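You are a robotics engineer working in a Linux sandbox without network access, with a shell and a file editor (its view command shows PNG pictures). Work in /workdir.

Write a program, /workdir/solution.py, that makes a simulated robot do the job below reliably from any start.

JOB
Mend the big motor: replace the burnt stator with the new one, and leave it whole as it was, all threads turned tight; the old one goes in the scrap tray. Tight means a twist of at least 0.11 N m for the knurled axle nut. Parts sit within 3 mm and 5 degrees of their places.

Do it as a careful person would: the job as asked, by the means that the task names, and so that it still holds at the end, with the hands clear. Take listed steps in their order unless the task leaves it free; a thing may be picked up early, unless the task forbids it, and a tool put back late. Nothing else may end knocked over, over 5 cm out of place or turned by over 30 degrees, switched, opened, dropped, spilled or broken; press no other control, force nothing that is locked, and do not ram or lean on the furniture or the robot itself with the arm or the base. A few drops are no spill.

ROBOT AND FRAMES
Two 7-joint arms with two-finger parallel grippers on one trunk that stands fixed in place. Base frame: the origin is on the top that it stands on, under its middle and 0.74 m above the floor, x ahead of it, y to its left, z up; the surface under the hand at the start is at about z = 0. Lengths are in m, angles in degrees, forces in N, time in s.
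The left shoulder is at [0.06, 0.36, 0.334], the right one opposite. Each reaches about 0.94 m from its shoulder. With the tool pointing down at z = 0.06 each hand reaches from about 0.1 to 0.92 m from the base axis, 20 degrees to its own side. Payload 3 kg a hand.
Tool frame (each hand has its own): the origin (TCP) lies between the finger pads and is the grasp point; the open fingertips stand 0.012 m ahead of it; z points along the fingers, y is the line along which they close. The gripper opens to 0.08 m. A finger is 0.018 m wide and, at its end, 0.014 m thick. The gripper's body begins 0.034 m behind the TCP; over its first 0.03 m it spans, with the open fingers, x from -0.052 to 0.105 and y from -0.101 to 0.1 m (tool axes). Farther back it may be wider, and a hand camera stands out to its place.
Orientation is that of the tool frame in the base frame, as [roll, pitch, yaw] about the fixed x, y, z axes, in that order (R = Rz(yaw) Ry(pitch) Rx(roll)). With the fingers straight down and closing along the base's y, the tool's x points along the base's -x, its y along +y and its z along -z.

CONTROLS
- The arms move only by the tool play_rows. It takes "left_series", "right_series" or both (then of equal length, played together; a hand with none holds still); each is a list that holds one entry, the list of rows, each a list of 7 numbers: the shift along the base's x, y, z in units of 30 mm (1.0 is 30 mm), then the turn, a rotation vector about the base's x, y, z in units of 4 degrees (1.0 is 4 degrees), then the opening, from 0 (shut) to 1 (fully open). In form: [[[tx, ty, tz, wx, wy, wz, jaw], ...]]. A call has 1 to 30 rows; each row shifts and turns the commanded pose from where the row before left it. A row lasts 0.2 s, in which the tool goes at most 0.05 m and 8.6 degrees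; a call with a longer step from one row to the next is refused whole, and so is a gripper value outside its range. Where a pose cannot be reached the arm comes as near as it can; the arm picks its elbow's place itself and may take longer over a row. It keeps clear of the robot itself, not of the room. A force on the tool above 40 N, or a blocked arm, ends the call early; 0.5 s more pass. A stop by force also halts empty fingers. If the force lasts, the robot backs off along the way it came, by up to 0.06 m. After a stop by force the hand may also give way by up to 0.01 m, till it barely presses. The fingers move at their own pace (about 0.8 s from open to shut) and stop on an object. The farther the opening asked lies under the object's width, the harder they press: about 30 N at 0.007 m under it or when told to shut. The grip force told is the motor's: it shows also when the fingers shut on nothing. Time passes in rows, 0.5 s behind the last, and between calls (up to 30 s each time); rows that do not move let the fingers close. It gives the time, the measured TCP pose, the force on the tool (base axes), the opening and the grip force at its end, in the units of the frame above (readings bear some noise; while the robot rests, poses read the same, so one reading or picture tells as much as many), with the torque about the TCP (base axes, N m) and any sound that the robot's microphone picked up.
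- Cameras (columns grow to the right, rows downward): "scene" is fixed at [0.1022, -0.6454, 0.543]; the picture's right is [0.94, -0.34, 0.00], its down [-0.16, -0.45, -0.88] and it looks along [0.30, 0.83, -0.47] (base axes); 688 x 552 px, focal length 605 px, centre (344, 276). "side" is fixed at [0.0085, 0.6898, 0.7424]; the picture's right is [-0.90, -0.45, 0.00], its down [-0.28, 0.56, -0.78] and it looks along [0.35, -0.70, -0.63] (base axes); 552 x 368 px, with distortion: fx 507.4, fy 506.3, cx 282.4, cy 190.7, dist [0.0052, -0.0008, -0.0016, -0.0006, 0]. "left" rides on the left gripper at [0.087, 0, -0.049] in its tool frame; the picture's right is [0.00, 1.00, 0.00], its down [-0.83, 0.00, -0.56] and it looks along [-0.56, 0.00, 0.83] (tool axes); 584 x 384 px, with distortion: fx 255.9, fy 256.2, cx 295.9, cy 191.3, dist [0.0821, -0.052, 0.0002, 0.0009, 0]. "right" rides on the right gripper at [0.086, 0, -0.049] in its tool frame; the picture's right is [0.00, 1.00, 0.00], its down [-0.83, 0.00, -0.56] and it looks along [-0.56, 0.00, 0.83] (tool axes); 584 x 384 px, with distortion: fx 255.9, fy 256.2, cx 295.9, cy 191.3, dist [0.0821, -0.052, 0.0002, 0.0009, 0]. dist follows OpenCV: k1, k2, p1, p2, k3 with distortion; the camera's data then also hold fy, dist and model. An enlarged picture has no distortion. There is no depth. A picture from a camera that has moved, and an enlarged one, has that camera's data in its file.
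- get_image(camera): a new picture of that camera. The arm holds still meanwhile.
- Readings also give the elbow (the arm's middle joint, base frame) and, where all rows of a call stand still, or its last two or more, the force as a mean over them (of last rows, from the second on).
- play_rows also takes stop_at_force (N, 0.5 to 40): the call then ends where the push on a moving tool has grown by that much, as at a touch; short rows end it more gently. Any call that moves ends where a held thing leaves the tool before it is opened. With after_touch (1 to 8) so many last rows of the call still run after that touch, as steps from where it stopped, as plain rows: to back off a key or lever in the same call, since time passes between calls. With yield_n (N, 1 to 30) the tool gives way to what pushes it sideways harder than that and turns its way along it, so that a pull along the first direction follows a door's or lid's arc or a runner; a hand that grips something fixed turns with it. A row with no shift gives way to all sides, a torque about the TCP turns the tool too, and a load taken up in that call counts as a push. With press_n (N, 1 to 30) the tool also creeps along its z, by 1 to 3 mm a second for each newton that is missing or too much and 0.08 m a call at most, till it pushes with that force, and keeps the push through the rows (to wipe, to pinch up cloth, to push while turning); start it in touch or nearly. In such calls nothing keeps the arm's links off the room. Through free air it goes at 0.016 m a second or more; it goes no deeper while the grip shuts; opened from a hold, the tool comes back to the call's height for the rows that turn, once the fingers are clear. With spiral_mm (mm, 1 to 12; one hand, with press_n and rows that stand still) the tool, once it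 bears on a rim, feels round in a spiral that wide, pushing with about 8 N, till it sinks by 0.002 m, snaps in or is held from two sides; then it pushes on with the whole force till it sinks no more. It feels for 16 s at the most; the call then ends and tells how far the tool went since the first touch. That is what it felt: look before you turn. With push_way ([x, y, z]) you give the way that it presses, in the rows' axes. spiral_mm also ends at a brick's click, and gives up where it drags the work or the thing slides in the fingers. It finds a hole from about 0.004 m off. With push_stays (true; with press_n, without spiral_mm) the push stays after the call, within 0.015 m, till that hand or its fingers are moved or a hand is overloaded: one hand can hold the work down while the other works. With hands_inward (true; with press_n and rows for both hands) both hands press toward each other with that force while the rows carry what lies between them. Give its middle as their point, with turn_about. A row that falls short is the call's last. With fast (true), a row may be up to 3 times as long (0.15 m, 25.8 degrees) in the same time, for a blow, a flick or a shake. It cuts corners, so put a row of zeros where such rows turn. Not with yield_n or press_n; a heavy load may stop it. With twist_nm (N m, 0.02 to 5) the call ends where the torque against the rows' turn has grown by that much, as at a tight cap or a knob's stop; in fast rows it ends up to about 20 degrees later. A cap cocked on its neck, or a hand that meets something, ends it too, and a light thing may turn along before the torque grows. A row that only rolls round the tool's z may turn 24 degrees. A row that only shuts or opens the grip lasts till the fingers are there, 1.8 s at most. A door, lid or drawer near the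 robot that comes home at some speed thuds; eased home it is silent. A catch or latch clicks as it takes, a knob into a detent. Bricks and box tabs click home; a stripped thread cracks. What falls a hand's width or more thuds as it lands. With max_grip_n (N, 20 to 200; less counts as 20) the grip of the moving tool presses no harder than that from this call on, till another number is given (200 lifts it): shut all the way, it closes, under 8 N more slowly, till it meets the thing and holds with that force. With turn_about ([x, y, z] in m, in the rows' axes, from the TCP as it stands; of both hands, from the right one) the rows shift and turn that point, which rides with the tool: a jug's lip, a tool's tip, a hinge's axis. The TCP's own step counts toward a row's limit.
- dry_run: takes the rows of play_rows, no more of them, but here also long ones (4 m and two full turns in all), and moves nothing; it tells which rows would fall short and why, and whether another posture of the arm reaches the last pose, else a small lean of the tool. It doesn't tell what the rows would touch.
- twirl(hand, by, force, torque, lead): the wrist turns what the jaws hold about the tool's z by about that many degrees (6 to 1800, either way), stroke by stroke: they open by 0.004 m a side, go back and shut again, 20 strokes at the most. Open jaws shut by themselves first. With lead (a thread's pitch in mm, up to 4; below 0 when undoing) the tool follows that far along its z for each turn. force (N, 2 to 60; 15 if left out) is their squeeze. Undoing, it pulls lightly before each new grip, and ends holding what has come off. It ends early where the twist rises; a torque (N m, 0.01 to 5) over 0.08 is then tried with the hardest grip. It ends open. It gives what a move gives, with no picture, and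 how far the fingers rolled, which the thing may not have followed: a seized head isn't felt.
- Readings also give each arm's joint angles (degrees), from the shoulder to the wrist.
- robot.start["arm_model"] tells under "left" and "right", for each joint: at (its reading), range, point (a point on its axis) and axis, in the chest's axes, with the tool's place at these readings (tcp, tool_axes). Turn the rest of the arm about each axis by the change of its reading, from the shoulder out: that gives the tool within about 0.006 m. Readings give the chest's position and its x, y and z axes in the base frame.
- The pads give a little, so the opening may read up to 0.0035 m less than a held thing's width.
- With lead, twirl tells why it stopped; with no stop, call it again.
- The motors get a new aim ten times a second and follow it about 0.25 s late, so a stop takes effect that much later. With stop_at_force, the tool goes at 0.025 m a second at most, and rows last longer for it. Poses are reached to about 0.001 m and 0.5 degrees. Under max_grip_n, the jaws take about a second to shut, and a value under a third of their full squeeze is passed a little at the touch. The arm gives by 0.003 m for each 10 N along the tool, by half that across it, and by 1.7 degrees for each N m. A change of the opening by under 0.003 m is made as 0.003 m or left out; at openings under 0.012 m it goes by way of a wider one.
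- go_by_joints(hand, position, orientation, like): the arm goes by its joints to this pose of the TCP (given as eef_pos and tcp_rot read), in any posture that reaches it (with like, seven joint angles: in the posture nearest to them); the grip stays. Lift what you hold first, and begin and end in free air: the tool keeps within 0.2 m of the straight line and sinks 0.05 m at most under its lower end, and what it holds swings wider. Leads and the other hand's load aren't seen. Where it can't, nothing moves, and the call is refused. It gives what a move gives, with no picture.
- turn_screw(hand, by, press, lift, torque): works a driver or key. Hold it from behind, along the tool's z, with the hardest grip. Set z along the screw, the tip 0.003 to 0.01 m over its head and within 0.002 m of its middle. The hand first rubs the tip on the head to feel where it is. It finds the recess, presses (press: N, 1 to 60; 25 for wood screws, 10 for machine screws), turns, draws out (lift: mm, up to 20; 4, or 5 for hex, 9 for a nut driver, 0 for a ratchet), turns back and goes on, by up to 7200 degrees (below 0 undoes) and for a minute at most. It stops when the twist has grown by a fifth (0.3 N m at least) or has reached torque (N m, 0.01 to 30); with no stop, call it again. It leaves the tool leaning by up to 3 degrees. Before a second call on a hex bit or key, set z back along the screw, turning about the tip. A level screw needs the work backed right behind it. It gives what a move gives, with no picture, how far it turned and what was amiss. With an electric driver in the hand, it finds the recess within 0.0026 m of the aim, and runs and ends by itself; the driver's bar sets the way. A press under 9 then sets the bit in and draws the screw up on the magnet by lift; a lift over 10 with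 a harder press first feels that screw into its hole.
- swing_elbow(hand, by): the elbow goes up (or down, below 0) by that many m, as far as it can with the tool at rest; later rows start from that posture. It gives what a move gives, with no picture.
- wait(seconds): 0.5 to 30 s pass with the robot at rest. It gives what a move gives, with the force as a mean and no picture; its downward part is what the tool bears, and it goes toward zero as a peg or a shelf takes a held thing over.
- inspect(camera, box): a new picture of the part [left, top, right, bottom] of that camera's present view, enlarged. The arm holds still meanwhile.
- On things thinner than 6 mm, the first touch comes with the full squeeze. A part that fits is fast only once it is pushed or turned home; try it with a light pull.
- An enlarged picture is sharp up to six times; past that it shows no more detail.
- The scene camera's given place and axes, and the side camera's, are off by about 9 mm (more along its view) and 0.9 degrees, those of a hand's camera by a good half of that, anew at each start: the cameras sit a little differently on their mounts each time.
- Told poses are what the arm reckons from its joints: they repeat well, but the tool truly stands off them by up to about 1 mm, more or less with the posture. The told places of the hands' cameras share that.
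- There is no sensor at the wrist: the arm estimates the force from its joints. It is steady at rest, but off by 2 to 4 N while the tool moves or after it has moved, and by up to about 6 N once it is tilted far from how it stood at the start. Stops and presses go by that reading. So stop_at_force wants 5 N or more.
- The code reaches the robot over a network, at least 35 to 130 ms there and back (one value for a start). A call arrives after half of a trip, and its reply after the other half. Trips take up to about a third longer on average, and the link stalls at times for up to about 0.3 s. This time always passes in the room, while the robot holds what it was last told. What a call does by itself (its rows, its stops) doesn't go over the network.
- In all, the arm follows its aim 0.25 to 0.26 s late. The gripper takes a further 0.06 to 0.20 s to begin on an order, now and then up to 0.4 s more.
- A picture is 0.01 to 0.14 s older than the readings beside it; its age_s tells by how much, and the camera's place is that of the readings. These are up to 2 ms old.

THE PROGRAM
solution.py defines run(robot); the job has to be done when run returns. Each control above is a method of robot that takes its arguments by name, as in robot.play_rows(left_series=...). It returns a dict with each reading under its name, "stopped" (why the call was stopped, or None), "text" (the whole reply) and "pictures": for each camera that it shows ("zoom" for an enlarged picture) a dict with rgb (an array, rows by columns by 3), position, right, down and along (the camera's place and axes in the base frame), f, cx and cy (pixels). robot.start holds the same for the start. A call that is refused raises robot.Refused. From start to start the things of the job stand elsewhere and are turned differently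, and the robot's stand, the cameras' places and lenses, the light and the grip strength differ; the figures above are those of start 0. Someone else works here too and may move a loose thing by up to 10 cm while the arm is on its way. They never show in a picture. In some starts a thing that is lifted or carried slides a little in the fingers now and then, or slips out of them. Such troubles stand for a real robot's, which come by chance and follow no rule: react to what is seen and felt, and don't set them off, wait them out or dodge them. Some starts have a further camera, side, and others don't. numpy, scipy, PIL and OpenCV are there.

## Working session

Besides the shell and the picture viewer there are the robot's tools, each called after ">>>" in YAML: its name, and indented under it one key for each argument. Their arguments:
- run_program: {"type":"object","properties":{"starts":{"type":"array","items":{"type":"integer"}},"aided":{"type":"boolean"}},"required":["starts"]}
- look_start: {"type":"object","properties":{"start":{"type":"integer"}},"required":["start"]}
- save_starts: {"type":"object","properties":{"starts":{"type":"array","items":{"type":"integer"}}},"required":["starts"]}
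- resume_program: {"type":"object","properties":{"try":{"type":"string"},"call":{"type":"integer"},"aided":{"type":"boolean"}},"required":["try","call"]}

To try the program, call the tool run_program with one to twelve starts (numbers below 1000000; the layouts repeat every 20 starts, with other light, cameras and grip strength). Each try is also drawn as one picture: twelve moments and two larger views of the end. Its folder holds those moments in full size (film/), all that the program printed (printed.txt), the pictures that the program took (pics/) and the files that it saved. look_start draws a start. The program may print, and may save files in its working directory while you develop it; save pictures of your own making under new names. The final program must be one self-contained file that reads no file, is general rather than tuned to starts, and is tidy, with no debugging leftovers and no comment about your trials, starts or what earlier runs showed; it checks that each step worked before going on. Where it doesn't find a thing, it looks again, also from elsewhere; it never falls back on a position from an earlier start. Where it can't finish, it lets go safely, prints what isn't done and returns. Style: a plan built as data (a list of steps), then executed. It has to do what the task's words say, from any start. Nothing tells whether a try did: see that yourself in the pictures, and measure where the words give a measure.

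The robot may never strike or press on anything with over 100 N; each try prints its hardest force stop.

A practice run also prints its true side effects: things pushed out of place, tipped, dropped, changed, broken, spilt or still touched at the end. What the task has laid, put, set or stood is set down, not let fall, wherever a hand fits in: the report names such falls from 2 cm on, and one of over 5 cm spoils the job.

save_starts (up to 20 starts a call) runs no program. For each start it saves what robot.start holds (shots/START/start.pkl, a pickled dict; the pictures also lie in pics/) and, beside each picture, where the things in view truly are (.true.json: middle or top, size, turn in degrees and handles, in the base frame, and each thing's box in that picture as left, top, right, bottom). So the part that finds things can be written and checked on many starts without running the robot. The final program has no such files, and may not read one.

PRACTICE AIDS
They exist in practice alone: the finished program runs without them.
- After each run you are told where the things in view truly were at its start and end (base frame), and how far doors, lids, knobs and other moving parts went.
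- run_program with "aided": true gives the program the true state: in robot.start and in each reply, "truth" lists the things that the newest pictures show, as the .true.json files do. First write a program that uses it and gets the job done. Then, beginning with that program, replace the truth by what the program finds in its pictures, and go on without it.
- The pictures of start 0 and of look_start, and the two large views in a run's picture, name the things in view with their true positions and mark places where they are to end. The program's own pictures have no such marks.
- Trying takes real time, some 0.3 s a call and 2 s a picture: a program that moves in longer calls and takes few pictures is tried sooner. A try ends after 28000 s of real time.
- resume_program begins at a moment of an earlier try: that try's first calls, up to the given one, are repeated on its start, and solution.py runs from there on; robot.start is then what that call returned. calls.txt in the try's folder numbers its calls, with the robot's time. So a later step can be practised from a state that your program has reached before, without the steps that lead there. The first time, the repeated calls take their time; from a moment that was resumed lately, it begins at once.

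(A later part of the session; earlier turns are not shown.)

>>> run_program:
  starts: [100,101,102,103,104,105,106,107,108,109,114,117]

```text
start 100: the program ran to its end; ended at 861 s after 450 calls; force stops 1, the hardest at 40 N; side effects: none; picture: runs/042_start100/film.png
truly, at the start (base frame, m): new stator middle [0.271, 0.042, 0.007], turned 165.0 degrees; motor bell middle [0.291, 0.178, 0.07], turned -90.0 degrees; large black propeller middle [0.291, 0.178, 0.108], turned -90.0 degrees; lift scrap top [0.259, -0.157, 0.004], turned -65.0 degrees; motor leaflet middle [0.582, 0.191, 0.133], turned -82.0 degrees
truly, at the end (base frame, m): new stator middle [0.291, 0.177, 0.056], turned 90.0 degrees; motor bell middle [0.291, 0.177, 0.07], turned -90.0 degrees; large black propeller middle [0.291, 0.177, 0.108], turned -90.0 degrees; burnt stator middle [0.259, -0.156, 0.011], turned -87.0 degrees; lift scrap top [0.259, -0.157, 0.004], turned -65.0 degrees; scrap tray middle [0.259, -0.157, 0.014], turned -65.0 degrees; main board middle [0.326, -0.392, 0.019], turned -2.0 degrees; motor leaflet middle [0.582, 0.191, 0.133], turned -82.0 degrees
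step 1: move the left arm aside
step 2: look over the table
step 3: measure the motor and calibrate the hand camera on it
step 4: find the scrap tray
step 5: find the new stator
  looking for the new stator
step 6: pull off the propeller
step 7: unscrew the knurled nut
step 8: take off the red spacer
step 9: take off the bell
step 10: take off the bearing
step 11: take off the brass collar
step 12: put the burnt stator in the scrap tray
step 13: fit the new stator
  new stator: the fingers shut to 0.0000 m
  looking for the new stator
step 14: fit the brass collar
step 15: fit the bearing
step 16: fit the bell
step 17: fit the red spacer
step 18: screw on the knurled nut and turn it tight
  the nut bears a twist of 0.18 N m
step 19: push on the propeller
step 20: see that the burnt stator lies in the tray
step 21: take the hand clear
done: the motor is whole again with the new stator, and the burnt one is in the tray

start 101: the program ran to its end; ended at 1027 s after 535 calls; force stops 0; side effects: none; picture: runs/042_start101/film.png
truly, at the start (base frame, m): new stator middle [0.31, -0.095, 0.007], turned 17.0 degrees; motor bell middle [0.291, 0.078, 0.07], turned -90.0 degrees; large black propeller middle [0.291, 0.077, 0.108], turned -90.0 degrees; lift scrap top [0.173, -0.12, 0.004], turned -106.0 degrees; motor leaflet middle [0.59, -0.021, 0.133], turned -95.0 degrees
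truly, at the end (base frame, m): new stator middle [0.291, 0.078, 0.056], turned 30.0 degrees; motor bell middle [0.292, 0.077, 0.07], turned -89.0 degrees; large black propeller middle [0.292, 0.077, 0.108], turned -90.0 degrees; burnt stator middle [0.174, -0.121, 0.011], turned -105.0 degrees; lift scrap top [0.173, -0.12, 0.004], turned -106.0 degrees; scrap tray middle [0.173, -0.12, 0.014], turned -106.0 degrees; motor leaflet middle [0.59, -0.021, 0.133], turned -95.0 degrees
step 1: move the left arm aside
step 2: look over the table
step 3: measure the motor and calibrate the hand camera on it
step 4: find the scrap tray
step 5: find the new stator
  looking for the new stator
step 6: pull off the propeller
step 7: unscrew the knurled nut
step 8: take off the red spacer
step 9: take off the bell
step 10: take off the bearing
step 11: take off the brass collar
step 12: put the burnt stator in the scrap tray
step 13: fit the new stator
step 14: fit the brass collar
  looking for the brass collar
step 15: fit the bearing
step 16: fit the bell
step 17: fit the red spacer
  red spacer: it slipped out of the fingers
  looking for the red spacer
  propeller: it slipped out of the fingers
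  looking for the propeller
step 18: screw on the knurled nut and turn it tight
  the nut bears a twist of 0.18 N m
step 19: push on the propeller
step 20: see that the burnt stator lies in the tray
step 21: take the hand clear
done: the motor is whole again with the new stator, and the burnt one is in the tray

start 102: the program ran to its end; ended at 877 s after 437 calls; force stops 0; side effects: none; picture: runs/042_start102/film.png
truly, at the start (base frame, m): new stator middle [0.273, 0.089, 0.007], turned -86.0 degrees; motor bell middle [0.291, 0.228, 0.07], turned -90.0 degrees; large black propeller middle [0.291, 0.227, 0.108], turned -90.0 degrees; lift scrap top [0.368, 0.02, 0.004], turned -90.0 degrees; motor leaflet middle [0.491, 0.321, 0.133], turned -99.0 degrees; scrap tray middle [0.368, 0.02, 0.014], turned -90.0 degrees
truly, at the end (base frame, m): new stator middle [0.291, 0.228, 0.056], turned -60.0 degrees; motor bell middle [0.291, 0.228, 0.07], turned -90.0 degrees; large black propeller middle [0.291, 0.228, 0.108], turned -90.0 degrees; burnt stator middle [0.367, 0.022, 0.011], turned -130.0 degrees; lift scrap top [0.368, 0.02, 0.004], turned -90.0 degrees; scrap tray middle [0.368, 0.02, 0.014], turned -90.0 degrees; motor leaflet middle [0.491, 0.321, 0.133], turned -99.0 degrees
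step 1: move the left arm aside
step 2: look over the table
step 3: measure the motor and calibrate the hand camera on it
step 4: find the scrap tray
step 5: find the new stator
  looking for the new stator
step 6: pull off the propeller
step 7: unscrew the knurled nut
step 8: take off the red spacer
step 9: take off the bell
step 10: take off the bearing
step 11: take off the brass collar
step 12: put the burnt stator in the scrap tray
step 13: fit the new stator
step 14: fit the brass collar
step 15: fit the bearing
step 16: fit the bell
step 17: fit the red spacer
step 18: screw on the knurled nut and turn it tight
  the nut bears a twist of 0.18 N m
step 19: push on the propeller
step 20: see that the burnt stator lies in the tray
step 21: take the hand clear
done: the motor is whole again with the new stator, and the burnt one is in the tray

start 103: the program ran to its end; ended at 534 s after 277 calls; force stops 0; side effects: none; picture: runs/042_start103/film.png
truly, at the start (base frame, m): new stator middle [0.183, -0.047, 0.007], turned -156.0 degrees; motor bell middle [0.241, 0.128, 0.07], turned -90.0 degrees; large black propeller middle [0.241, 0.127, 0.108], turned -90.0 degrees; lift scrap top [0.17, -0.157, 0.004], turned -78.0 degrees; motor leaflet middle [0.539, 0.212, 0.133], turned -96.0 degrees
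truly, at the end (base frame, m): new stator middle [0.241, 0.128, 0.056], turned -150.0 degrees; brass collar middle [0.085, 0.013, 0.004], turned -82.0 degrees; ball bearing middle [0.249, 0.012, 0.004], turned -80.0 degrees; motor bell middle [0.25, 0.242, 0.02], turned -36.0 degrees; red spacer middle [0.308, 0.033, 0.007], turned -80.0 degrees; knurled axle nut middle [0.141, 0.126, 0.006], turned -155.0 degrees; large black propeller middle [0.328, 0.224, 0.024], turned -81.0 degrees; burnt stator middle [0.172, -0.158, 0.011], turned -148.0 degrees; lift scrap top [0.17, -0.157, 0.004], turned -78.0 degrees; scrap tray middle [0.17, -0.157, 0.014], turned -78.0 degrees
step 1: move the left arm aside
step 2: look over the table
step 3: measure the motor and calibrate the hand camera on it
step 4: find the scrap tray
step 5: find the new stator
  looking for the new stator
step 6: pull off the propeller
step 7: unscrew the knurled nut
step 8: take off the red spacer
step 9: take off the bell
step 10: take off the bearing
step 11: take off the brass collar
step 12: put the burnt stator in the scrap tray
step 13: fit the new stator
step 14: fit the brass collar
  brass collar: the fingers shut to 0.0000 m
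  looking for the brass collar
stopped: Unfinished('the hand cannot get at the brass collar')
not done: fit the brass collar; fit the bearing; fit the bell; fit the red spacer; screw on the knurled nut and turn it tight; push on the propeller; see that the burnt stator lies in the tray; take the hand clear

start 104: the program ran to its end; ended at 932 s after 455 calls; force stops 0; side effects: none; picture: runs/042_start104/film.png
truly, at the start (base frame, m): new stator middle [0.374, 0.044, 0.007], turned 27.0 degrees; motor bell middle [0.291, 0.178, 0.07], turned -90.0 degrees; large black propeller middle [0.291, 0.178, 0.108], turned -90.0 degrees; lift scrap top [0.19, 0.036, 0.004], turned 67.0 degrees; motor leaflet middle [0.574, 0.272, 0.133], turned -97.0 degrees
truly, at the end (base frame, m): new stator middle [0.291, 0.177, 0.056], turned 0.0 degrees; motor bell middle [0.291, 0.178, 0.07], turned -91.0 degrees; large black propeller middle [0.291, 0.178, 0.108], turned -90.0 degrees; burnt stator middle [0.19, 0.036, 0.011], turned -114.0 degrees; lift scrap top [0.19, 0.036, 0.004], turned 67.0 degrees; scrap tray middle [0.19, 0.036, 0.014], turned 67.0 degrees; motor leaflet middle [0.574, 0.272, 0.133], turned -97.0 degrees
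step 1: move the left arm aside
step 2: look over the table
step 3: measure the motor and calibrate the hand camera on it
step 4: find the scrap tray
step 5: find the new stator
  looking for the new stator
step 6: pull off the propeller
step 7: unscrew the knurled nut
step 8: take off the red spacer
step 9: take off the bell
  bell: it slipped out of the fingers
  looking for the bell
step 10: take off the bearing
step 11: take off the brass collar
step 12: put the burnt stator in the scrap tray
step 13: fit the new stator
step 14: fit the brass collar
step 15: fit the bearing
step 16: fit the bell
step 17: fit the red spacer
step 18: screw on the knurled nut and turn it tight
  the nut bears a twist of 0.18 N m
step 19: push on the propeller
step 20: see that the burnt stator lies in the tray
step 21: take the hand clear
done: the motor is whole again with the new stator, and the burnt one is in the tray

start 105: the program ran to its end; ended at 855 s after 426 calls; force stops 0; side effects: none; picture: runs/042_start105/film.png
truly, at the start (base frame, m): new stator middle [0.27, 0.046, 0.007], turned -171.0 degrees; motor bell middle [0.291, 0.178, 0.07], turned -90.0 degrees; large black propeller middle [0.291, 0.177, 0.108], turned -90.0 degrees; lift scrap top [0.254, -0.089, 0.004], turned -124.0 degrees; motor leaflet middle [0.494, 0.169, 0.133], turned -95.0 degrees
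truly, at the end (base frame, m): new stator middle [0.291, 0.178, 0.056], turned 150.0 degrees; motor bell middle [0.292, 0.177, 0.07], turned -1.0 degrees; large black propeller middle [0.292, 0.177, 0.108], turned -90.0 degrees; burnt stator middle [0.255, -0.09, 0.011], turned -53.0 degrees; lift scrap top [0.254, -0.089, 0.004], turned -124.0 degrees; scrap tray middle [0.254, -0.089, 0.014], turned -124.0 degrees; motor leaflet middle [0.494, 0.169, 0.133], turned -95.0 degrees; main board middle [0.326, -0.393, 0.019], turned -2.0 degrees
step 1: move the left arm aside
step 2: look over the table
step 3: measure the motor and calibrate the hand camera on it
step 4: find the scrap tray
step 5: find the new stator
  looking for the new stator
step 6: pull off the propeller
step 7: unscrew the knurled nut
step 8: take off the red spacer
step 9: take off the bell
step 10: take off the bearing
step 11: take off the brass collar
step 12: put the burnt stator in the scrap tray
step 13: fit the new stator
step 14: fit the brass collar
step 15: fit the bearing
step 16: fit the bell
step 17: fit the red spacer
step 18: screw on the knurled nut and turn it tight
  the nut bears a twist of 0.18 N m
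step 19: push on the propeller
step 20: see that the burnt stator lies in the tray
step 21: take the hand clear
done: the motor is whole again with the new stator, and the burnt one is in the tray

start 106: the program ran to its end; ended at 880 s after 427 calls; force stops 0; side effects: none; picture: runs/042_start106/film.png
truly, at the start (base frame, m): new stator middle [0.098, -0.04, 0.007], turned -47.0 degrees; motor bell middle [0.191, 0.178, 0.07], turned -90.0 degrees; large black propeller middle [0.191, 0.178, 0.108], turned -90.0 degrees; lift scrap top [0.225, -0.014, 0.004], turned -84.0 degrees; motor leaflet middle [0.432, 0.133, 0.133], turned -81.0 degrees
truly, at the end (base frame, m): new stator middle [0.191, 0.177, 0.056], turned -30.0 degrees; motor bell middle [0.191, 0.178, 0.07], turned -90.0 degrees; large black propeller middle [0.191, 0.178, 0.108], turned -90.0 degrees; burnt stator middle [0.226, -0.014, 0.011], turned -119.0 degrees; lift scrap top [0.225, -0.014, 0.004], turned -84.0 degrees; scrap tray middle [0.225, -0.014, 0.014], turned -84.0 degrees; motor leaflet middle [0.432, 0.133, 0.133], turned -81.0 degrees
step 1: move the left arm aside
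step 2: look over the table
step 3: measure the motor and calibrate the hand camera on it
step 4: find the scrap tray
step 5: find the new stator
  looking for the new stator
step 6: pull off the propeller
step 7: unscrew the knurled nut
step 8: take off the red spacer
step 9: take off the bell
step 10: take off the bearing
step 11: take off the brass collar
step 12: put the burnt stator in the scrap tray
step 13: fit the new stator
step 14: fit the brass collar
step 15: fit the bearing
step 16: fit the bell
step 17: fit the red spacer
step 18: screw on the knurled nut and turn it tight
  the nut bears a twist of 0.18 N m
step 19: push on the propeller
step 20: see that the burnt stator lies in the tray
step 21: take the hand clear
done: the motor is whole again with the new stator, and the burnt one is in the tray

start 107: the program ran to its end; ended at 830 s after 424 calls; force stops 0; side effects: none; picture: runs/042_start107/film.png
truly, at the start (base frame, m): new stator middle [0.246, 0.199, 0.007], turned -68.0 degrees; motor bell middle [0.291, 0.078, 0.07], turned -90.0 degrees; large black propeller middle [0.291, 0.077, 0.108], turned -90.0 degrees; lift scrap top [0.291, -0.17, 0.004], turned 78.0 degrees; motor leaflet middle [0.561, 0.057, 0.133], turned -110.0 degrees
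truly, at the end (base frame, m): new stator middle [0.291, 0.078, 0.056], turned 1.0 degrees; motor bell middle [0.29, 0.078, 0.07], turned -90.0 degrees; large black propeller middle [0.29, 0.078, 0.108], turned -90.0 degrees; burnt stator middle [0.29, -0.17, 0.011], turned 168.0 degrees; lift scrap top [0.291, -0.17, 0.004], turned 78.0 degrees; scrap tray middle [0.291, -0.17, 0.014], turned 78.0 degrees; motor leaflet middle [0.561, 0.057, 0.133], turned -110.0 degrees; main board middle [0.326, -0.493, 0.019], turned -2.0 degrees
step 1: move the left arm aside
step 2: look over the table
step 3: measure the motor and calibrate the hand camera on it
step 4: find the scrap tray
step 5: find the new stator
  looking for the new stator
step 6: pull off the propeller
step 7: unscrew the knurled nut
step 8: take off the red spacer
step 9: take off the bell
step 10: take off the bearing
step 11: take off the brass collar
step 12: put the burnt stator in the scrap tray
step 13: fit the new stator
step 14: fit the brass collar
step 15: fit the bearing
step 16: fit the bell
step 17: fit the red spacer
step 18: screw on the knurled nut and turn it tight
  the nut bears a twist of 0.18 N m
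step 19: push on the propeller
step 20: see that the burnt stator lies in the tray
step 21: take the hand clear
done: the motor is whole again with the new stator, and the burnt one is in the tray

start 108: the program ran to its end; ended at 890 s after 444 calls; force stops 0; side effects: none; picture: runs/042_start108/film.png
truly, at the start (base frame, m): new stator middle [0.214, 0.053, 0.007], turned 58.0 degrees; motor bell middle [0.241, 0.228, 0.07], turned -90.0 degrees; large black propeller middle [0.241, 0.228, 0.108], turned -90.0 degrees; lift scrap top [0.188, -0.075, 0.004], turned -75.0 degrees; motor leaflet middle [0.506, 0.091, 0.133], turned -107.0 degrees
truly, at the end (base frame, m): new stator middle [0.241, 0.227, 0.056], turned 0.0 degrees; motor bell middle [0.241, 0.227, 0.07], turned -91.0 degrees; large black propeller middle [0.241, 0.227, 0.108], turned -90.0 degrees; burnt stator middle [0.188, -0.076, 0.011], turned -85.0 degrees; lift scrap top [0.188, -0.075, 0.004], turned -75.0 degrees; scrap tray middle [0.188, -0.075, 0.014], turned -75.0 degrees; motor leaflet middle [0.506, 0.091, 0.133], turned -107.0 degrees; main board middle [0.276, -0.342, 0.019], turned -2.0 degrees
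step 1: move the left arm aside
step 2: look over the table
step 3: measure the motor and calibrate the hand camera on it
step 4: find the scrap tray
step 5: find the new stator
  looking for the new stator
step 6: pull off the propeller
step 7: unscrew the knurled nut
step 8: take off the red spacer
step 9: take off the bell
step 10: take off the bearing
step 11: take off the brass collar
step 12: put the burnt stator in the scrap tray
step 13: fit the new stator
step 14: fit the brass collar
  looking for the brass collar
step 15: fit the bearing
step 16: fit the bell
step 17: fit the red spacer
step 18: screw on the knurled nut and turn it tight
  the nut bears a twist of 0.18 N m
step 19: push on the propeller
step 20: see that the burnt stator lies in the tray
step 21: take the hand clear
done: the motor is whole again with the new stator, and the burnt one is in the tray

start 109: the program ran to its end; ended at 898 s after 454 calls; force stops 0; side effects: none; picture: runs/042_start109/film.png
truly, at the start (base frame, m): new stator middle [0.133, 0.058, 0.007], turned 41.0 degrees; motor bell middle [0.241, 0.128, 0.07], turned -90.0 degrees; large black propeller middle [0.241, 0.127, 0.108], turned -90.0 degrees; lift scrap top [0.294, -0.111, 0.004], turned 75.0 degrees; motor leaflet middle [0.543, 0.171, 0.133], turned -85.0 degrees; scrap tray middle [0.294, -0.111, 0.014], turned 75.0 degrees
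truly, at the end (base frame, m): new stator middle [0.241, 0.128, 0.056], turned 120.0 degrees; motor bell middle [0.241, 0.127, 0.07], turned -89.0 degrees; large black propeller middle [0.241, 0.127, 0.108], turned -90.0 degrees; burnt stator middle [0.294, -0.11, 0.011], turned -175.0 degrees; lift scrap top [0.294, -0.111, 0.004], turned 75.0 degrees; scrap tray middle [0.294, -0.111, 0.014], turned 75.0 degrees; motor leaflet middle [0.543, 0.171, 0.133], turned -85.0 degrees
step 1: move the left arm aside
step 2: look over the table
step 3: measure the motor and calibrate the hand camera on it
step 4: find the scrap tray
step 5: find the new stator
  looking for the new stator
step 6: pull off the propeller
step 7: unscrew the knurled nut
step 8: take off the red spacer
step 9: take off the bell
step 10: take off the bearing
step 11: take off the brass collar
step 12: put the burnt stator in the scrap tray
step 13: fit the new stator
  new stator: it slipped out of the fingers
  looking for the new stator
step 14: fit the brass collar
step 15: fit the bearing
step 16: fit the bell
step 17: fit the red spacer
step 18: screw on the knurled nut and turn it tight
  the nut bears a twist of 0.18 N m
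step 19: push on the propeller
step 20: see that the burnt stator lies in the tray
step 21: take the hand clear
done: the motor is whole again with the new stator, and the burnt one is in the tray

start 114: the program ran to its end; ended at 1262 s after 453 calls; force stops 0; side effects: none; picture: runs/042_start114/film.png
truly, at the start (base frame, m): new stator middle [0.186, 0.064, 0.007], turned -61.0 degrees; motor bell middle [0.191, 0.228, 0.07], turned -90.0 degrees; large black propeller middle [0.191, 0.227, 0.108], turned -90.0 degrees; lift scrap top [0.237, -0.051, 0.004], turned -107.0 degrees; motor leaflet middle [0.412, 0.321, 0.133], turned -76.0 degrees
truly, at the end (base frame, m): new stator middle [0.191, 0.227, 0.056], turned -120.0 degrees; motor bell middle [0.191, 0.227, 0.07], turned -59.0 degrees; large black propeller middle [0.191, 0.227, 0.108], turned -90.0 degrees; burnt stator middle [0.237, -0.052, 0.011], turned -108.0 degrees; lift scrap top [0.238, -0.051, 0.004], turned -107.0 degrees; scrap tray middle [0.238, -0.051, 0.014], turned -107.0 degrees; motor leaflet middle [0.412, 0.321, 0.133], turned -76.0 degrees; main board middle [0.226, -0.343, 0.019], turned -2.0 degrees
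step 1: move the left arm aside
step 2: look over the table
step 3: measure the motor and calibrate the hand camera on it
step 4: find the scrap tray
step 5: find the new stator
  looking for the new stator
step 6: pull off the propeller
step 7: unscrew the knurled nut
step 8: take off the red spacer
step 9: take off the bell
step 10: take off the bearing
step 11: take off the brass collar
step 12: put the burnt stator in the scrap tray
step 13: fit the new stator
step 14: fit the brass collar
step 15: fit the bearing
step 16: fit the bell
step 17: fit the red spacer
step 18: screw on the knurled nut and turn it tight
  the nut bears a twist of 0.18 N m
step 19: push on the propeller
step 20: see that the burnt stator lies in the tray
step 21: take the hand clear
done: the motor is whole again with the new stator, and the burnt one is in the tray

start 117: the program ran to its end; ended at 894 s after 475 calls; force stops 0; side effects: none; picture: runs/042_start117/film.png
truly, at the start (base frame, m): new stator middle [0.124, 0.126, 0.007], turned -16.0 degrees; motor bell middle [0.291, 0.278, 0.07], turned -90.0 degrees; large black propeller middle [0.291, 0.278, 0.108], turned -90.0 degrees; lift scrap top [0.234, 0.033, 0.004], turned 158.0 degrees; motor leaflet middle [0.595, 0.194, 0.133], turned -90.0 degrees; scrap tray middle [0.234, 0.033, 0.014], turned 158.0 degrees
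truly, at the end (base frame, m): new stator middle [0.291, 0.278, 0.056], turned -30.0 degrees; motor bell middle [0.291, 0.278, 0.07], turned -89.0 degrees; large black propeller middle [0.291, 0.278, 0.108], turned -90.0 degrees; burnt stator middle [0.236, 0.034, 0.011], turned -1.0 degrees; lift scrap top [0.234, 0.033, 0.004], turned 158.0 degrees; scrap tray middle [0.234, 0.033, 0.014], turned 158.0 degrees; motor leaflet middle [0.595, 0.194, 0.133], turned -90.0 degrees
step 1: move the left arm aside
step 2: look over the table
step 3: measure the motor and calibrate the hand camera on it
step 4: find the scrap tray
step 5: find the new stator
  looking for the new stator
step 6: pull off the propeller
step 7: unscrew the knurled nut
step 8: take off the red spacer
step 9: take off the bell
step 10: take off the bearing
step 11: take off the brass collar
step 12: put the burnt stator in the scrap tray
step 13: fit the new stator
step 14: fit the brass collar
step 15: fit the bearing
step 16: fit the bell
step 17: fit the red spacer
step 18: screw on the knurled nut and turn it tight
  the nut bears a twist of 0.18 N m
step 19: push on the propeller
  propeller: it slipped out of the fingers
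  looking for the propeller
step 20: see that the burnt stator lies in the tray
step 21: take the hand clear
done: the motor is whole again with the new stator, and the burnt one is in the tray
```

```bash
cd /workdir; md5sum solution.py; wc solution.py; ls runs | tail -30; cat runs/042_start103/printed.txt | tail -30
```

```text
e2ecf42495d062d245205da980026758  solution.py
 1667  9906 84456 solution.py
040_start76
040_start77
040_start78
040_start79
040_start80
040_start86
041_start74
041_start81
041_start82
041_start83
041_start84
041_start85
041_start86
041_start87
041_start88
041_start89
041_start94
041_start97
042_start100
042_start101
042_start102
042_start103
042_start104
042_start105
042_start106
042_start107
042_start108
042_start109
042_start114
042_start117
step 1: move the left arm aside
step 2: look over the table
step 3: measure the motor and calibrate the hand camera on it
step 4: find the scrap tray
step 5: find the new stator
  looking for the new stator
step 6: pull off the propeller
step 7: unscrew the knurled nut
step 8: take off the red spacer
step 9: take off the bell
step 10: take off the bearing
step 11: take off the brass collar
step 12: put the burnt stator in the scrap tray
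step 13: fit the new stator
step 14: fit the brass collar
  brass collar: the fingers shut to 0.0000 m
  looking for the brass collar
stopped: Unfinished('the hand cannot get at the brass collar')
not done: fit the brass collar; fit the bearing; fit the bell; fit the red spacer; screw on the knurled nut and turn it tight; push on the propeller; see that the burnt stator lies in the tray; take the hand clear
```

View /workdir/runs/042_start103/film.png

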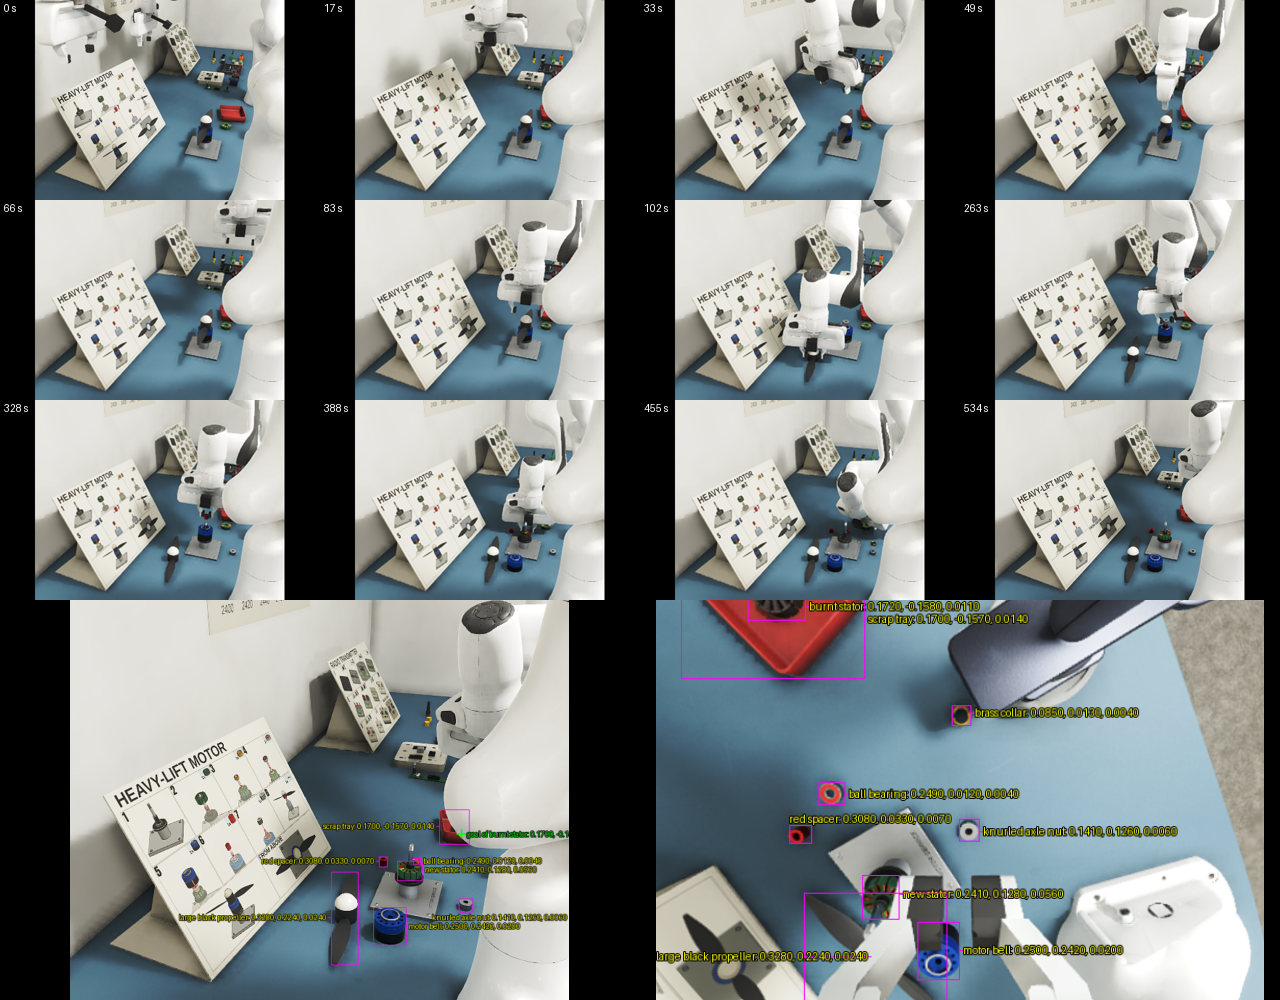

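```bash
cd /workdir/dev; cat src/10_data.py src/30_bench.py
```

```text
"""Replace the burnt stator of the big motor, with the right arm and its hand camera.

A hand pose is [x, y, z, yaw, lean]: yaw turns the downward hand about the vertical, and lean
tips it about the line along which the fingers close, camera side up. Units: m, degrees, N.
"""
import heapq
from collections import namedtuple
from dataclasses import dataclass, field, replace
from functools import cached_property
from itertools import chain, islice, product

import cv2
import numpy as np
from scipy import ndimage
from scipy.optimize import least_squares
from scipy.spatial import ConvexHull
from scipy.spatial.transform import Rotation


@dataclass(frozen=True)
class Part:
    name: str
    radius: float
    height: float
    seat: float             # height of its underside in the whole motor
    hold: float             # height of the grasp point over its underside
    lean: float = 0.0       # lean of the hand that keeps the palm off the axle
    period: int = 0         # turn after which it looks the same; 0 for a plain ring
    two_sided: bool = True  # its two ends look alike

    @property
    def opening(self):
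        return np.hypot(2 * self.radius, self.height) + 0.014

    def half_height(self, tip):
        return abs(heading(tip)) @ [self.height / 2, self.radius]


PROPELLER = Part("propeller", 0.019, 0.047, 0.085, 0.0215, period=180, two_sided=False)
NUT = Part("knurled nut", 0.011, 0.012, 0.099, 0.0135)
SPACER = Part("red spacer", 0.008, 0.014, 0.085, 0.0185)
BELL = Part("bell", 0.025, 0.040, 0.050, 0.034, period=30, two_sided=False)
BEARING = Part("bearing", 0.012, 0.008, 0.072, 0.0138)
COLLAR = Part("brass collar", 0.010, 0.008, 0.063, 0.014)
BURNT_STATOR = Part("burnt stator", 0.0205, 0.014, 0.049, 0.0208, lean=36, period=30)
NEW_STATOR = Part("new stator", 0.0205, 0.014, 0.049, 0.0208, lean=36, period=30)
OLD_MOTOR = (BURNT_STATOR, COLLAR, BEARING, BELL, SPACER, NUT, PROPELLER)
NEW_MOTOR = (NEW_STATOR, *OLD_MOTOR[1:])

PLAN = [
    ("move the left arm aside", "clear_left_arm"),
    ("look over the table", "survey"),
    ("measure the motor and calibrate the hand camera on it", "calibrate"),
    ("find the scrap tray", "find_tray"),
    ("find the new stator", "find_spare", NEW_STATOR),
    ("pull off the propeller", "take_off", PROPELLER),
    ("unscrew the knurled nut", "take_off", NUT),
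    ("take off the red spacer", "take_off", SPACER),
    ("take off the bell", "take_off", BELL),
    ("take off the bearing", "take_off", BEARING),
    ("take off the brass collar", "take_off", COLLAR),
    ("put the burnt stator in the scrap tray", "scrap", BURNT_STATOR),
    ("fit the new stator", "put_on", NEW_STATOR),
    ("fit the brass collar", "put_on", COLLAR),
    ("fit the bearing", "put_on", BEARING),
    ("fit the bell", "put_on", BELL),
    ("fit the red spacer", "put_on", SPACER),
    ("screw on the knurled nut and turn it tight", "put_on", NUT),
    ("push on the propeller", "put_on", PROPELLER),
    ("see that the burnt stator lies in the tray", "check_scrap", BURNT_STATOR),
    ("take the hand clear", "withdraw"),
]

AXLE_TOP, FLANGE_RADIUS = 0.111, 0.026
PLATE_HALF, PLATE_TOP = (0.055, 0.060), 0.008
PLATE_SCREW = np.array([0.046, 0.051, PLATE_TOP])   # one in each corner; its head looks like the nut's hole
TRAY_HALF, TRAY_FLOOR, TRAY_RIM = (0.055, 0.050), 0.004, 0.028
LEAFLET_HALF, LEAFLET_TOP, LEAFLET_SLOPE = (0.097, 0.210), 0.265, 1.83
BLADE_REACH = 0.127
THREAD_PITCH = 1.25       # mm
THREAD_START = 0.106      # underside of the nut when it rests on its thread
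TIGHT = 0.11              # N m

SHOULDER = np.array([0.06, -0.36, 0.334])
LEFT_SHOULDER = np.array([0.06, 0.36])
CAMERA = np.array([0.087, 0, -0.049])   # in the tool frame
SIGHT = np.array([-0.309, 0, 0.951])    # its line of sight through the middle of what the fingers leave free
FAR, MIDWAY, NEAR = 0.42, 0.28, 0.16    # distances to look from
TABLE_VIEWS = [(0.42, -0.15), (0.24, -0.1), (0.36, 0.05), (0.38, 0.22), (0.25, 0.33), (0.22, 0.14)]
WORK_RADIUS = 0.45        # the job's things lie this near to the motor
MOTOR_VIEWS = [(0.26, 90, 0), (0.15, 0, 0), (0.15, 90, 0),      # z, yaw, lean
               (0.15, 180, 0), (0.19, 180, 30), (0.19, 90, 30)]
OPEN_SPACE = (0.30, -0.05, 0.22)
HIGH = 0.33               # the hand passes over everything at this height
LEANS = (-20, -10, 0, 20, 36, 47)   # beyond these the camera or the palm would meet the table
FULL_GAP = 0.08
RELEASE = 0.009           # the fingers open by this much to let go
TRIES = 8


class Setback(Exception):
    """Something went otherwise than planned; the step may be tried again."""


class Slip(Setback):
    """The held part has left the fingers."""


class Unfinished(Exception):
    """The job cannot go on."""


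class OutOfReach(Unfinished):
    """The hand has no room round a part."""


def turn(axis, degrees):
    cos, sin = heading(degrees)
    rows = {"y": [[cos, 0, sin], [0, 1, 0], [-sin, 0, cos]], "z": [[cos, -sin, 0], [sin, cos, 0], [0, 0, 1]]}
    return np.array(rows[axis])


def tool_axes(yaw, lean):
    return turn("z", yaw) @ turn("y", 180 + lean)


def heading(degrees):
    return np.array([np.cos(np.radians(degrees)), np.sin(np.radians(degrees))])


def bearing_of(vector):
    return np.degrees(np.arctan2(vector[1], vector[0]))


def wrap(degrees, period=360):
    return (degrees + period / 2) % period - period / 2


def snapped(yaws, target, period):
    """The yaws, each turned to the nearest one that equals target give or take whole periods."""
    yaws = np.atleast_1d(yaws)
    return np.unique(np.round(yaws + wrap(target - yaws, period), 2)) if period else yaws


def at_height(pose, z):
    return np.array([pose[0], pose[1], z, *pose[3:]])


@dataclass(frozen=True)
class Place:
    """Where a part is: its middle, its turn, and what it rests on."""
    centre: np.ndarray
    yaw: float = 0.0
    tip: float = 0.0        # 90: on its side with its top toward yaw; 180: upside down
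    mounted: bool = False   # on the axle
    score: float = 1.0      # how well it matched the picture

    @property
    def axes(self):
        return turn("z", self.yaw) @ turn("y", self.tip)

    @property
    def flipped(self):
        return replace(self, yaw=self.yaw + 180, tip=180 - self.tip)


@dataclass(frozen=True)
class Grip:
    """How a part sits between the fingers: its middle and its axes in the tool frame."""
    offset: np.ndarray
    axes: np.ndarray

    @classmethod
    def on(cls, place, pose):
        hand = tool_axes(*pose[3:])
        return cls((place.centre - pose[:3]) @ hand * [1, 0, 1], hand.T @ place.axes)

    def tip(self, lean):
        """How far from upright the part is at this lean of the hand."""
        return np.degrees(np.arccos(np.clip(tool_axes(0, lean)[2] @ self.axes[:, 2], -1, 1)))

    @property
    def lean(self):
        """The lean of the hand at which the part is most nearly upright."""
        if abs(self.axes[1, 2]) > 0.7:
            return 20.0
        upright = bearing_of([-self.axes[2, 2], self.axes[0, 2]])
        return float(np.clip(wrap(upright - 13) + 13, LEANS[0], LEANS[-1]))

    @property
    def spin(self):
        """The part's yaw less the hand's."""
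        return bearing_of(tool_axes(0, self.lean) @ self.axes[:, 1]) - 90

    def hand_pose(self, centre, yaw):
        return np.array([*(centre - tool_axes(yaw, self.lean) @ self.offset), yaw, self.lean])


def fingertip_depth(lean):
    """How far the fingers reach below the grasp point."""
    return abs(heading(lean)) @ [0.012, 0.009]


def box_points(xs, ys, zs, step=0.009):
    """Points on the faces of a box."""
    lines = [np.linspace(*ends, int(abs(ends[1] - ends[0]) / step) + 2) for ends in (xs, ys, zs)]
    grid = np.stack(np.meshgrid(*lines, indexing="ij"), axis=-1)
    shell = np.ones(grid.shape[:3], bool)
    shell[1:-1, 1:-1, 1:-1] = False
    return grid[shell]


def hand_points(gap, sweep=False):
    """The hand's outline in the tool frame: body, clamp, camera, wrist and fingers, and maybe all that they sweep."""
    boxes = [box_points((-0.03, 0.03), (-0.104, 0.104), (-0.075, -0.036)),
             box_points((-0.03, 0.03), (-0.104, 0.104), (-0.112, -0.075), 0.014),
             box_points((-0.052, -0.03), (-0.018, 0.018), (-0.08, -0.042)),
             box_points((0.03, 0.105), (-0.015, 0.015), (-0.06, -0.034)),
             *(ring(0.072, z, 36) for z in np.linspace(-0.175, -0.115, 6)),
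             *(ring(0.072, z, 16) for z in np.linspace(-0.30, -0.20, 4))]
    for side in (-1, 1):
        inner = side * gap / 2
        for thickness, zs in ((0.015, (-0.006, 0.012)), (0.020, (-0.014, -0.010)), (0.026, (-0.036, -0.020))):
            boxes.append(box_points((-0.009, 0.009), (0 if sweep else inner, inner + side * thickness), zs, 0.007))
    return np.vstack(boxes)


def ring(radius, z, count=24):
    angles = np.arange(count) * 360 / count
    return np.column_stack([radius * heading(angles).T, np.full(count, z)])


def part_points(part):
    """A part's outline about its middle."""
    points = [ring(part.radius, -part.height / 2), ring(part.radius, part.height / 2)]
    if part is PROPELLER:
        points.append(box_points((-0.016, 0.016), (-BLADE_REACH, BLADE_REACH), (-0.018, 0)))
    return np.vstack(points)


Block = namedtuple("Block", "x y yaw half_x half_y radius top slope")


def block(centre, top, half=(0, 0), yaw=0, radius=0, slope=0):
    """An upright obstacle: a rounded box, whose front may slope back."""
    return Block(centre[0], centre[1], yaw, *half, radius, top, slope)


def clearance(points, blocks):
    """The least distance between the points and the obstacles."""
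    x, y, yaw, half_x, half_y, radius, top, slope = np.array(blocks).T[:, :, None]
    cos, sin = heading(yaw)
    east, north, z = points[:, 0] - x, points[:, 1] - y, points[:, 2]
    along, across = east * cos + north * sin, north * cos - east * sin
    beside = np.hypot(np.maximum(abs(along) - half_x, 0), np.maximum(abs(across) - half_y, 0)) - radius
    off_slope = np.where(slope > 0, (z - slope * (along + half_x)) / np.hypot(1, slope), -1)
    return np.maximum(beside, np.maximum(z - top, off_slope)).min()


ROBOT_BLOCKS = [block((0, 0), 0.05, radius=0.05), block((-0.03, 0), 0.105, (0.097, 0.019), radius=0.005),
                block((-0.06, 0), 0.6, (0.07, 0.02)),
                *(block((0.06, y), 0.45, radius=0.08) for y in (-0.36, 0.36)),
                *(block((-0.01, y), 0.03, (0.08, 0.10)) for y in (-0.36, 0.36))]


class Bench:
    """What has been seen on the table, and the room that it leaves to the hand."""

    def __init__(self):
        self.axle = None        # x, y
        self.plate_yaw = 0.0
        self.tray = None        # Place
        self.leaflet = None     # Place of the middle of its foot, yaw toward its back
        self.table = None       # TableMap
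        self.places = {}        # Part -> Place; a held or lost part has none
        self.home_yaw = {}      # Part -> its turn in the whole motor

    def on_axle(self, part, underside=None, yaw=None):
        z = (part.seat if underside is None else underside) + part.height / 2
        yaw = self.home_yaw.get(part, 0.0) if yaw is None else yaw
        return Place(np.array([*self.axle, z]), yaw, mounted=True)

    def level_at(self, point):
        """The height of what a thing would rest on at a point: the plate, the tray's floor or the table."""
        if np.all(abs((point[:2] - self.axle) @ turn("z", self.plate_yaw)[:2, :2]) < PLATE_HALF):
            return PLATE_TOP
        return TRAY_FLOOR if np.all(abs((point - self.tray.centre) @ self.tray.axes)[:2] < TRAY_HALF) else 0

    def could_hold(self, part, centre):
        """Whether a part could be at a point: near the motor, and not where something else is."""
        others = [(place.centre, 0.6 * other.radius) for other, place in self.places.items()
                  if other is not part and not place.mounted]
        screws = [(np.array([*self.axle, 0]) + turn("z", self.plate_yaw) @ (PLATE_SCREW * [x, y, 1]), 0.005)
                  for x, y in product((-1, 1), repeat=2) if part is NUT]
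        taken = any(np.linalg.norm((centre - point)[:2]) < reach and centre[2] < point[2] + part.height
                    for point, reach in others + screws)
        near = np.linalg.norm(centre[:2] - self.axle) < WORK_RADIUS
        return near and not taken and clearance(centre[None], self.fixtures()) >= 0

    def fixtures(self):
        """The obstacles that are no part of the job: the robot, the leaflet and the wall."""
        blocks = list(ROBOT_BLOCKS)
        if self.leaflet:
            middle = self.leaflet.centre[:2] + LEAFLET_HALF[0] * heading(self.leaflet.yaw)
            blocks.append(block(middle, LEAFLET_TOP, LEAFLET_HALF, self.leaflet.yaw, slope=LEAFLET_SLOPE))
        if self.table:
            blocks.append(block((self.table.far_edge + 0.1, 0), 1.0, (0.1, 1.0)))
        return blocks

    def blocks(self, without=(), motor=True):
        blocks = self.fixtures()
        if self.tray:
            for quarter in range(4):
                yaw = self.tray.yaw + 90 * quarter
                wall = self.tray.centre[:2] + (TRAY_HALF[quarter % 2] - 0.002) * heading(yaw)
                blocks.append(block(wall, TRAY_RIM, (0, TRAY_HALF[1 - quarter % 2]), yaw, 0.003))
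        if self.axle is not None and motor:
            blocks += [block(self.axle, PLATE_TOP - 0.001, PLATE_HALF, self.plate_yaw),
                       block(self.axle, 0.049, radius=FLANGE_RADIUS), block(self.axle, AXLE_TOP, radius=0.008)]
        for part, place in self.places.items():
            if part in without or (place.mounted and not motor):
                continue
            top = place.centre[2] + part.half_height(place.tip)
            reach = np.hypot(part.radius, part.height / 2 * heading(place.tip)[1])
            blocks.append(block(place.centre, top, radius=reach))
            if part is PROPELLER:
                blocks.append(block(place.centre, place.centre[2] + 0.014, (0.016, BLADE_REACH), place.yaw))
        return blocks


def room(pose, shape, blocks):
    """Clearance of a shape given in the tool frame, with the hand at pose."""
    return clearance(pose[:3] + shape @ tool_axes(*pose[3:]).T, blocks)


def strain(pose):
    """How awkward a pose is: wrist too near, too far, too straight, rolled far, or back by the trunk."""
    pointing = tool_axes(*pose[3:])[:, 2]
    wrist = pose[:3] - 0.21 * pointing
    reach, way = np.linalg.norm((wrist - SHOULDER)[:2]), bearing_of(wrist - SHOULDER)
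    excesses = [0.46 - reach, reach - 0.68, pointing[:2] @ heading(way) - 0.35, abs(way - pose[3] + 45) - 110,
                0.15 - wrist[0], 0.25 - np.linalg.norm(wrist[:2] - LEFT_SHOULDER)]
    return np.maximum(0, excesses) @ [0.7, 2, 0.5, 0.002, 2, 2]


def yaws_at(point, step=5):
    """The yaws that the wrist's roll allows over a point."""
    middle = bearing_of(point[:2] - SHOULDER[:2]) + 45
    return np.arange(np.ceil((middle - 145) / step) * step, middle + 145, step)
```

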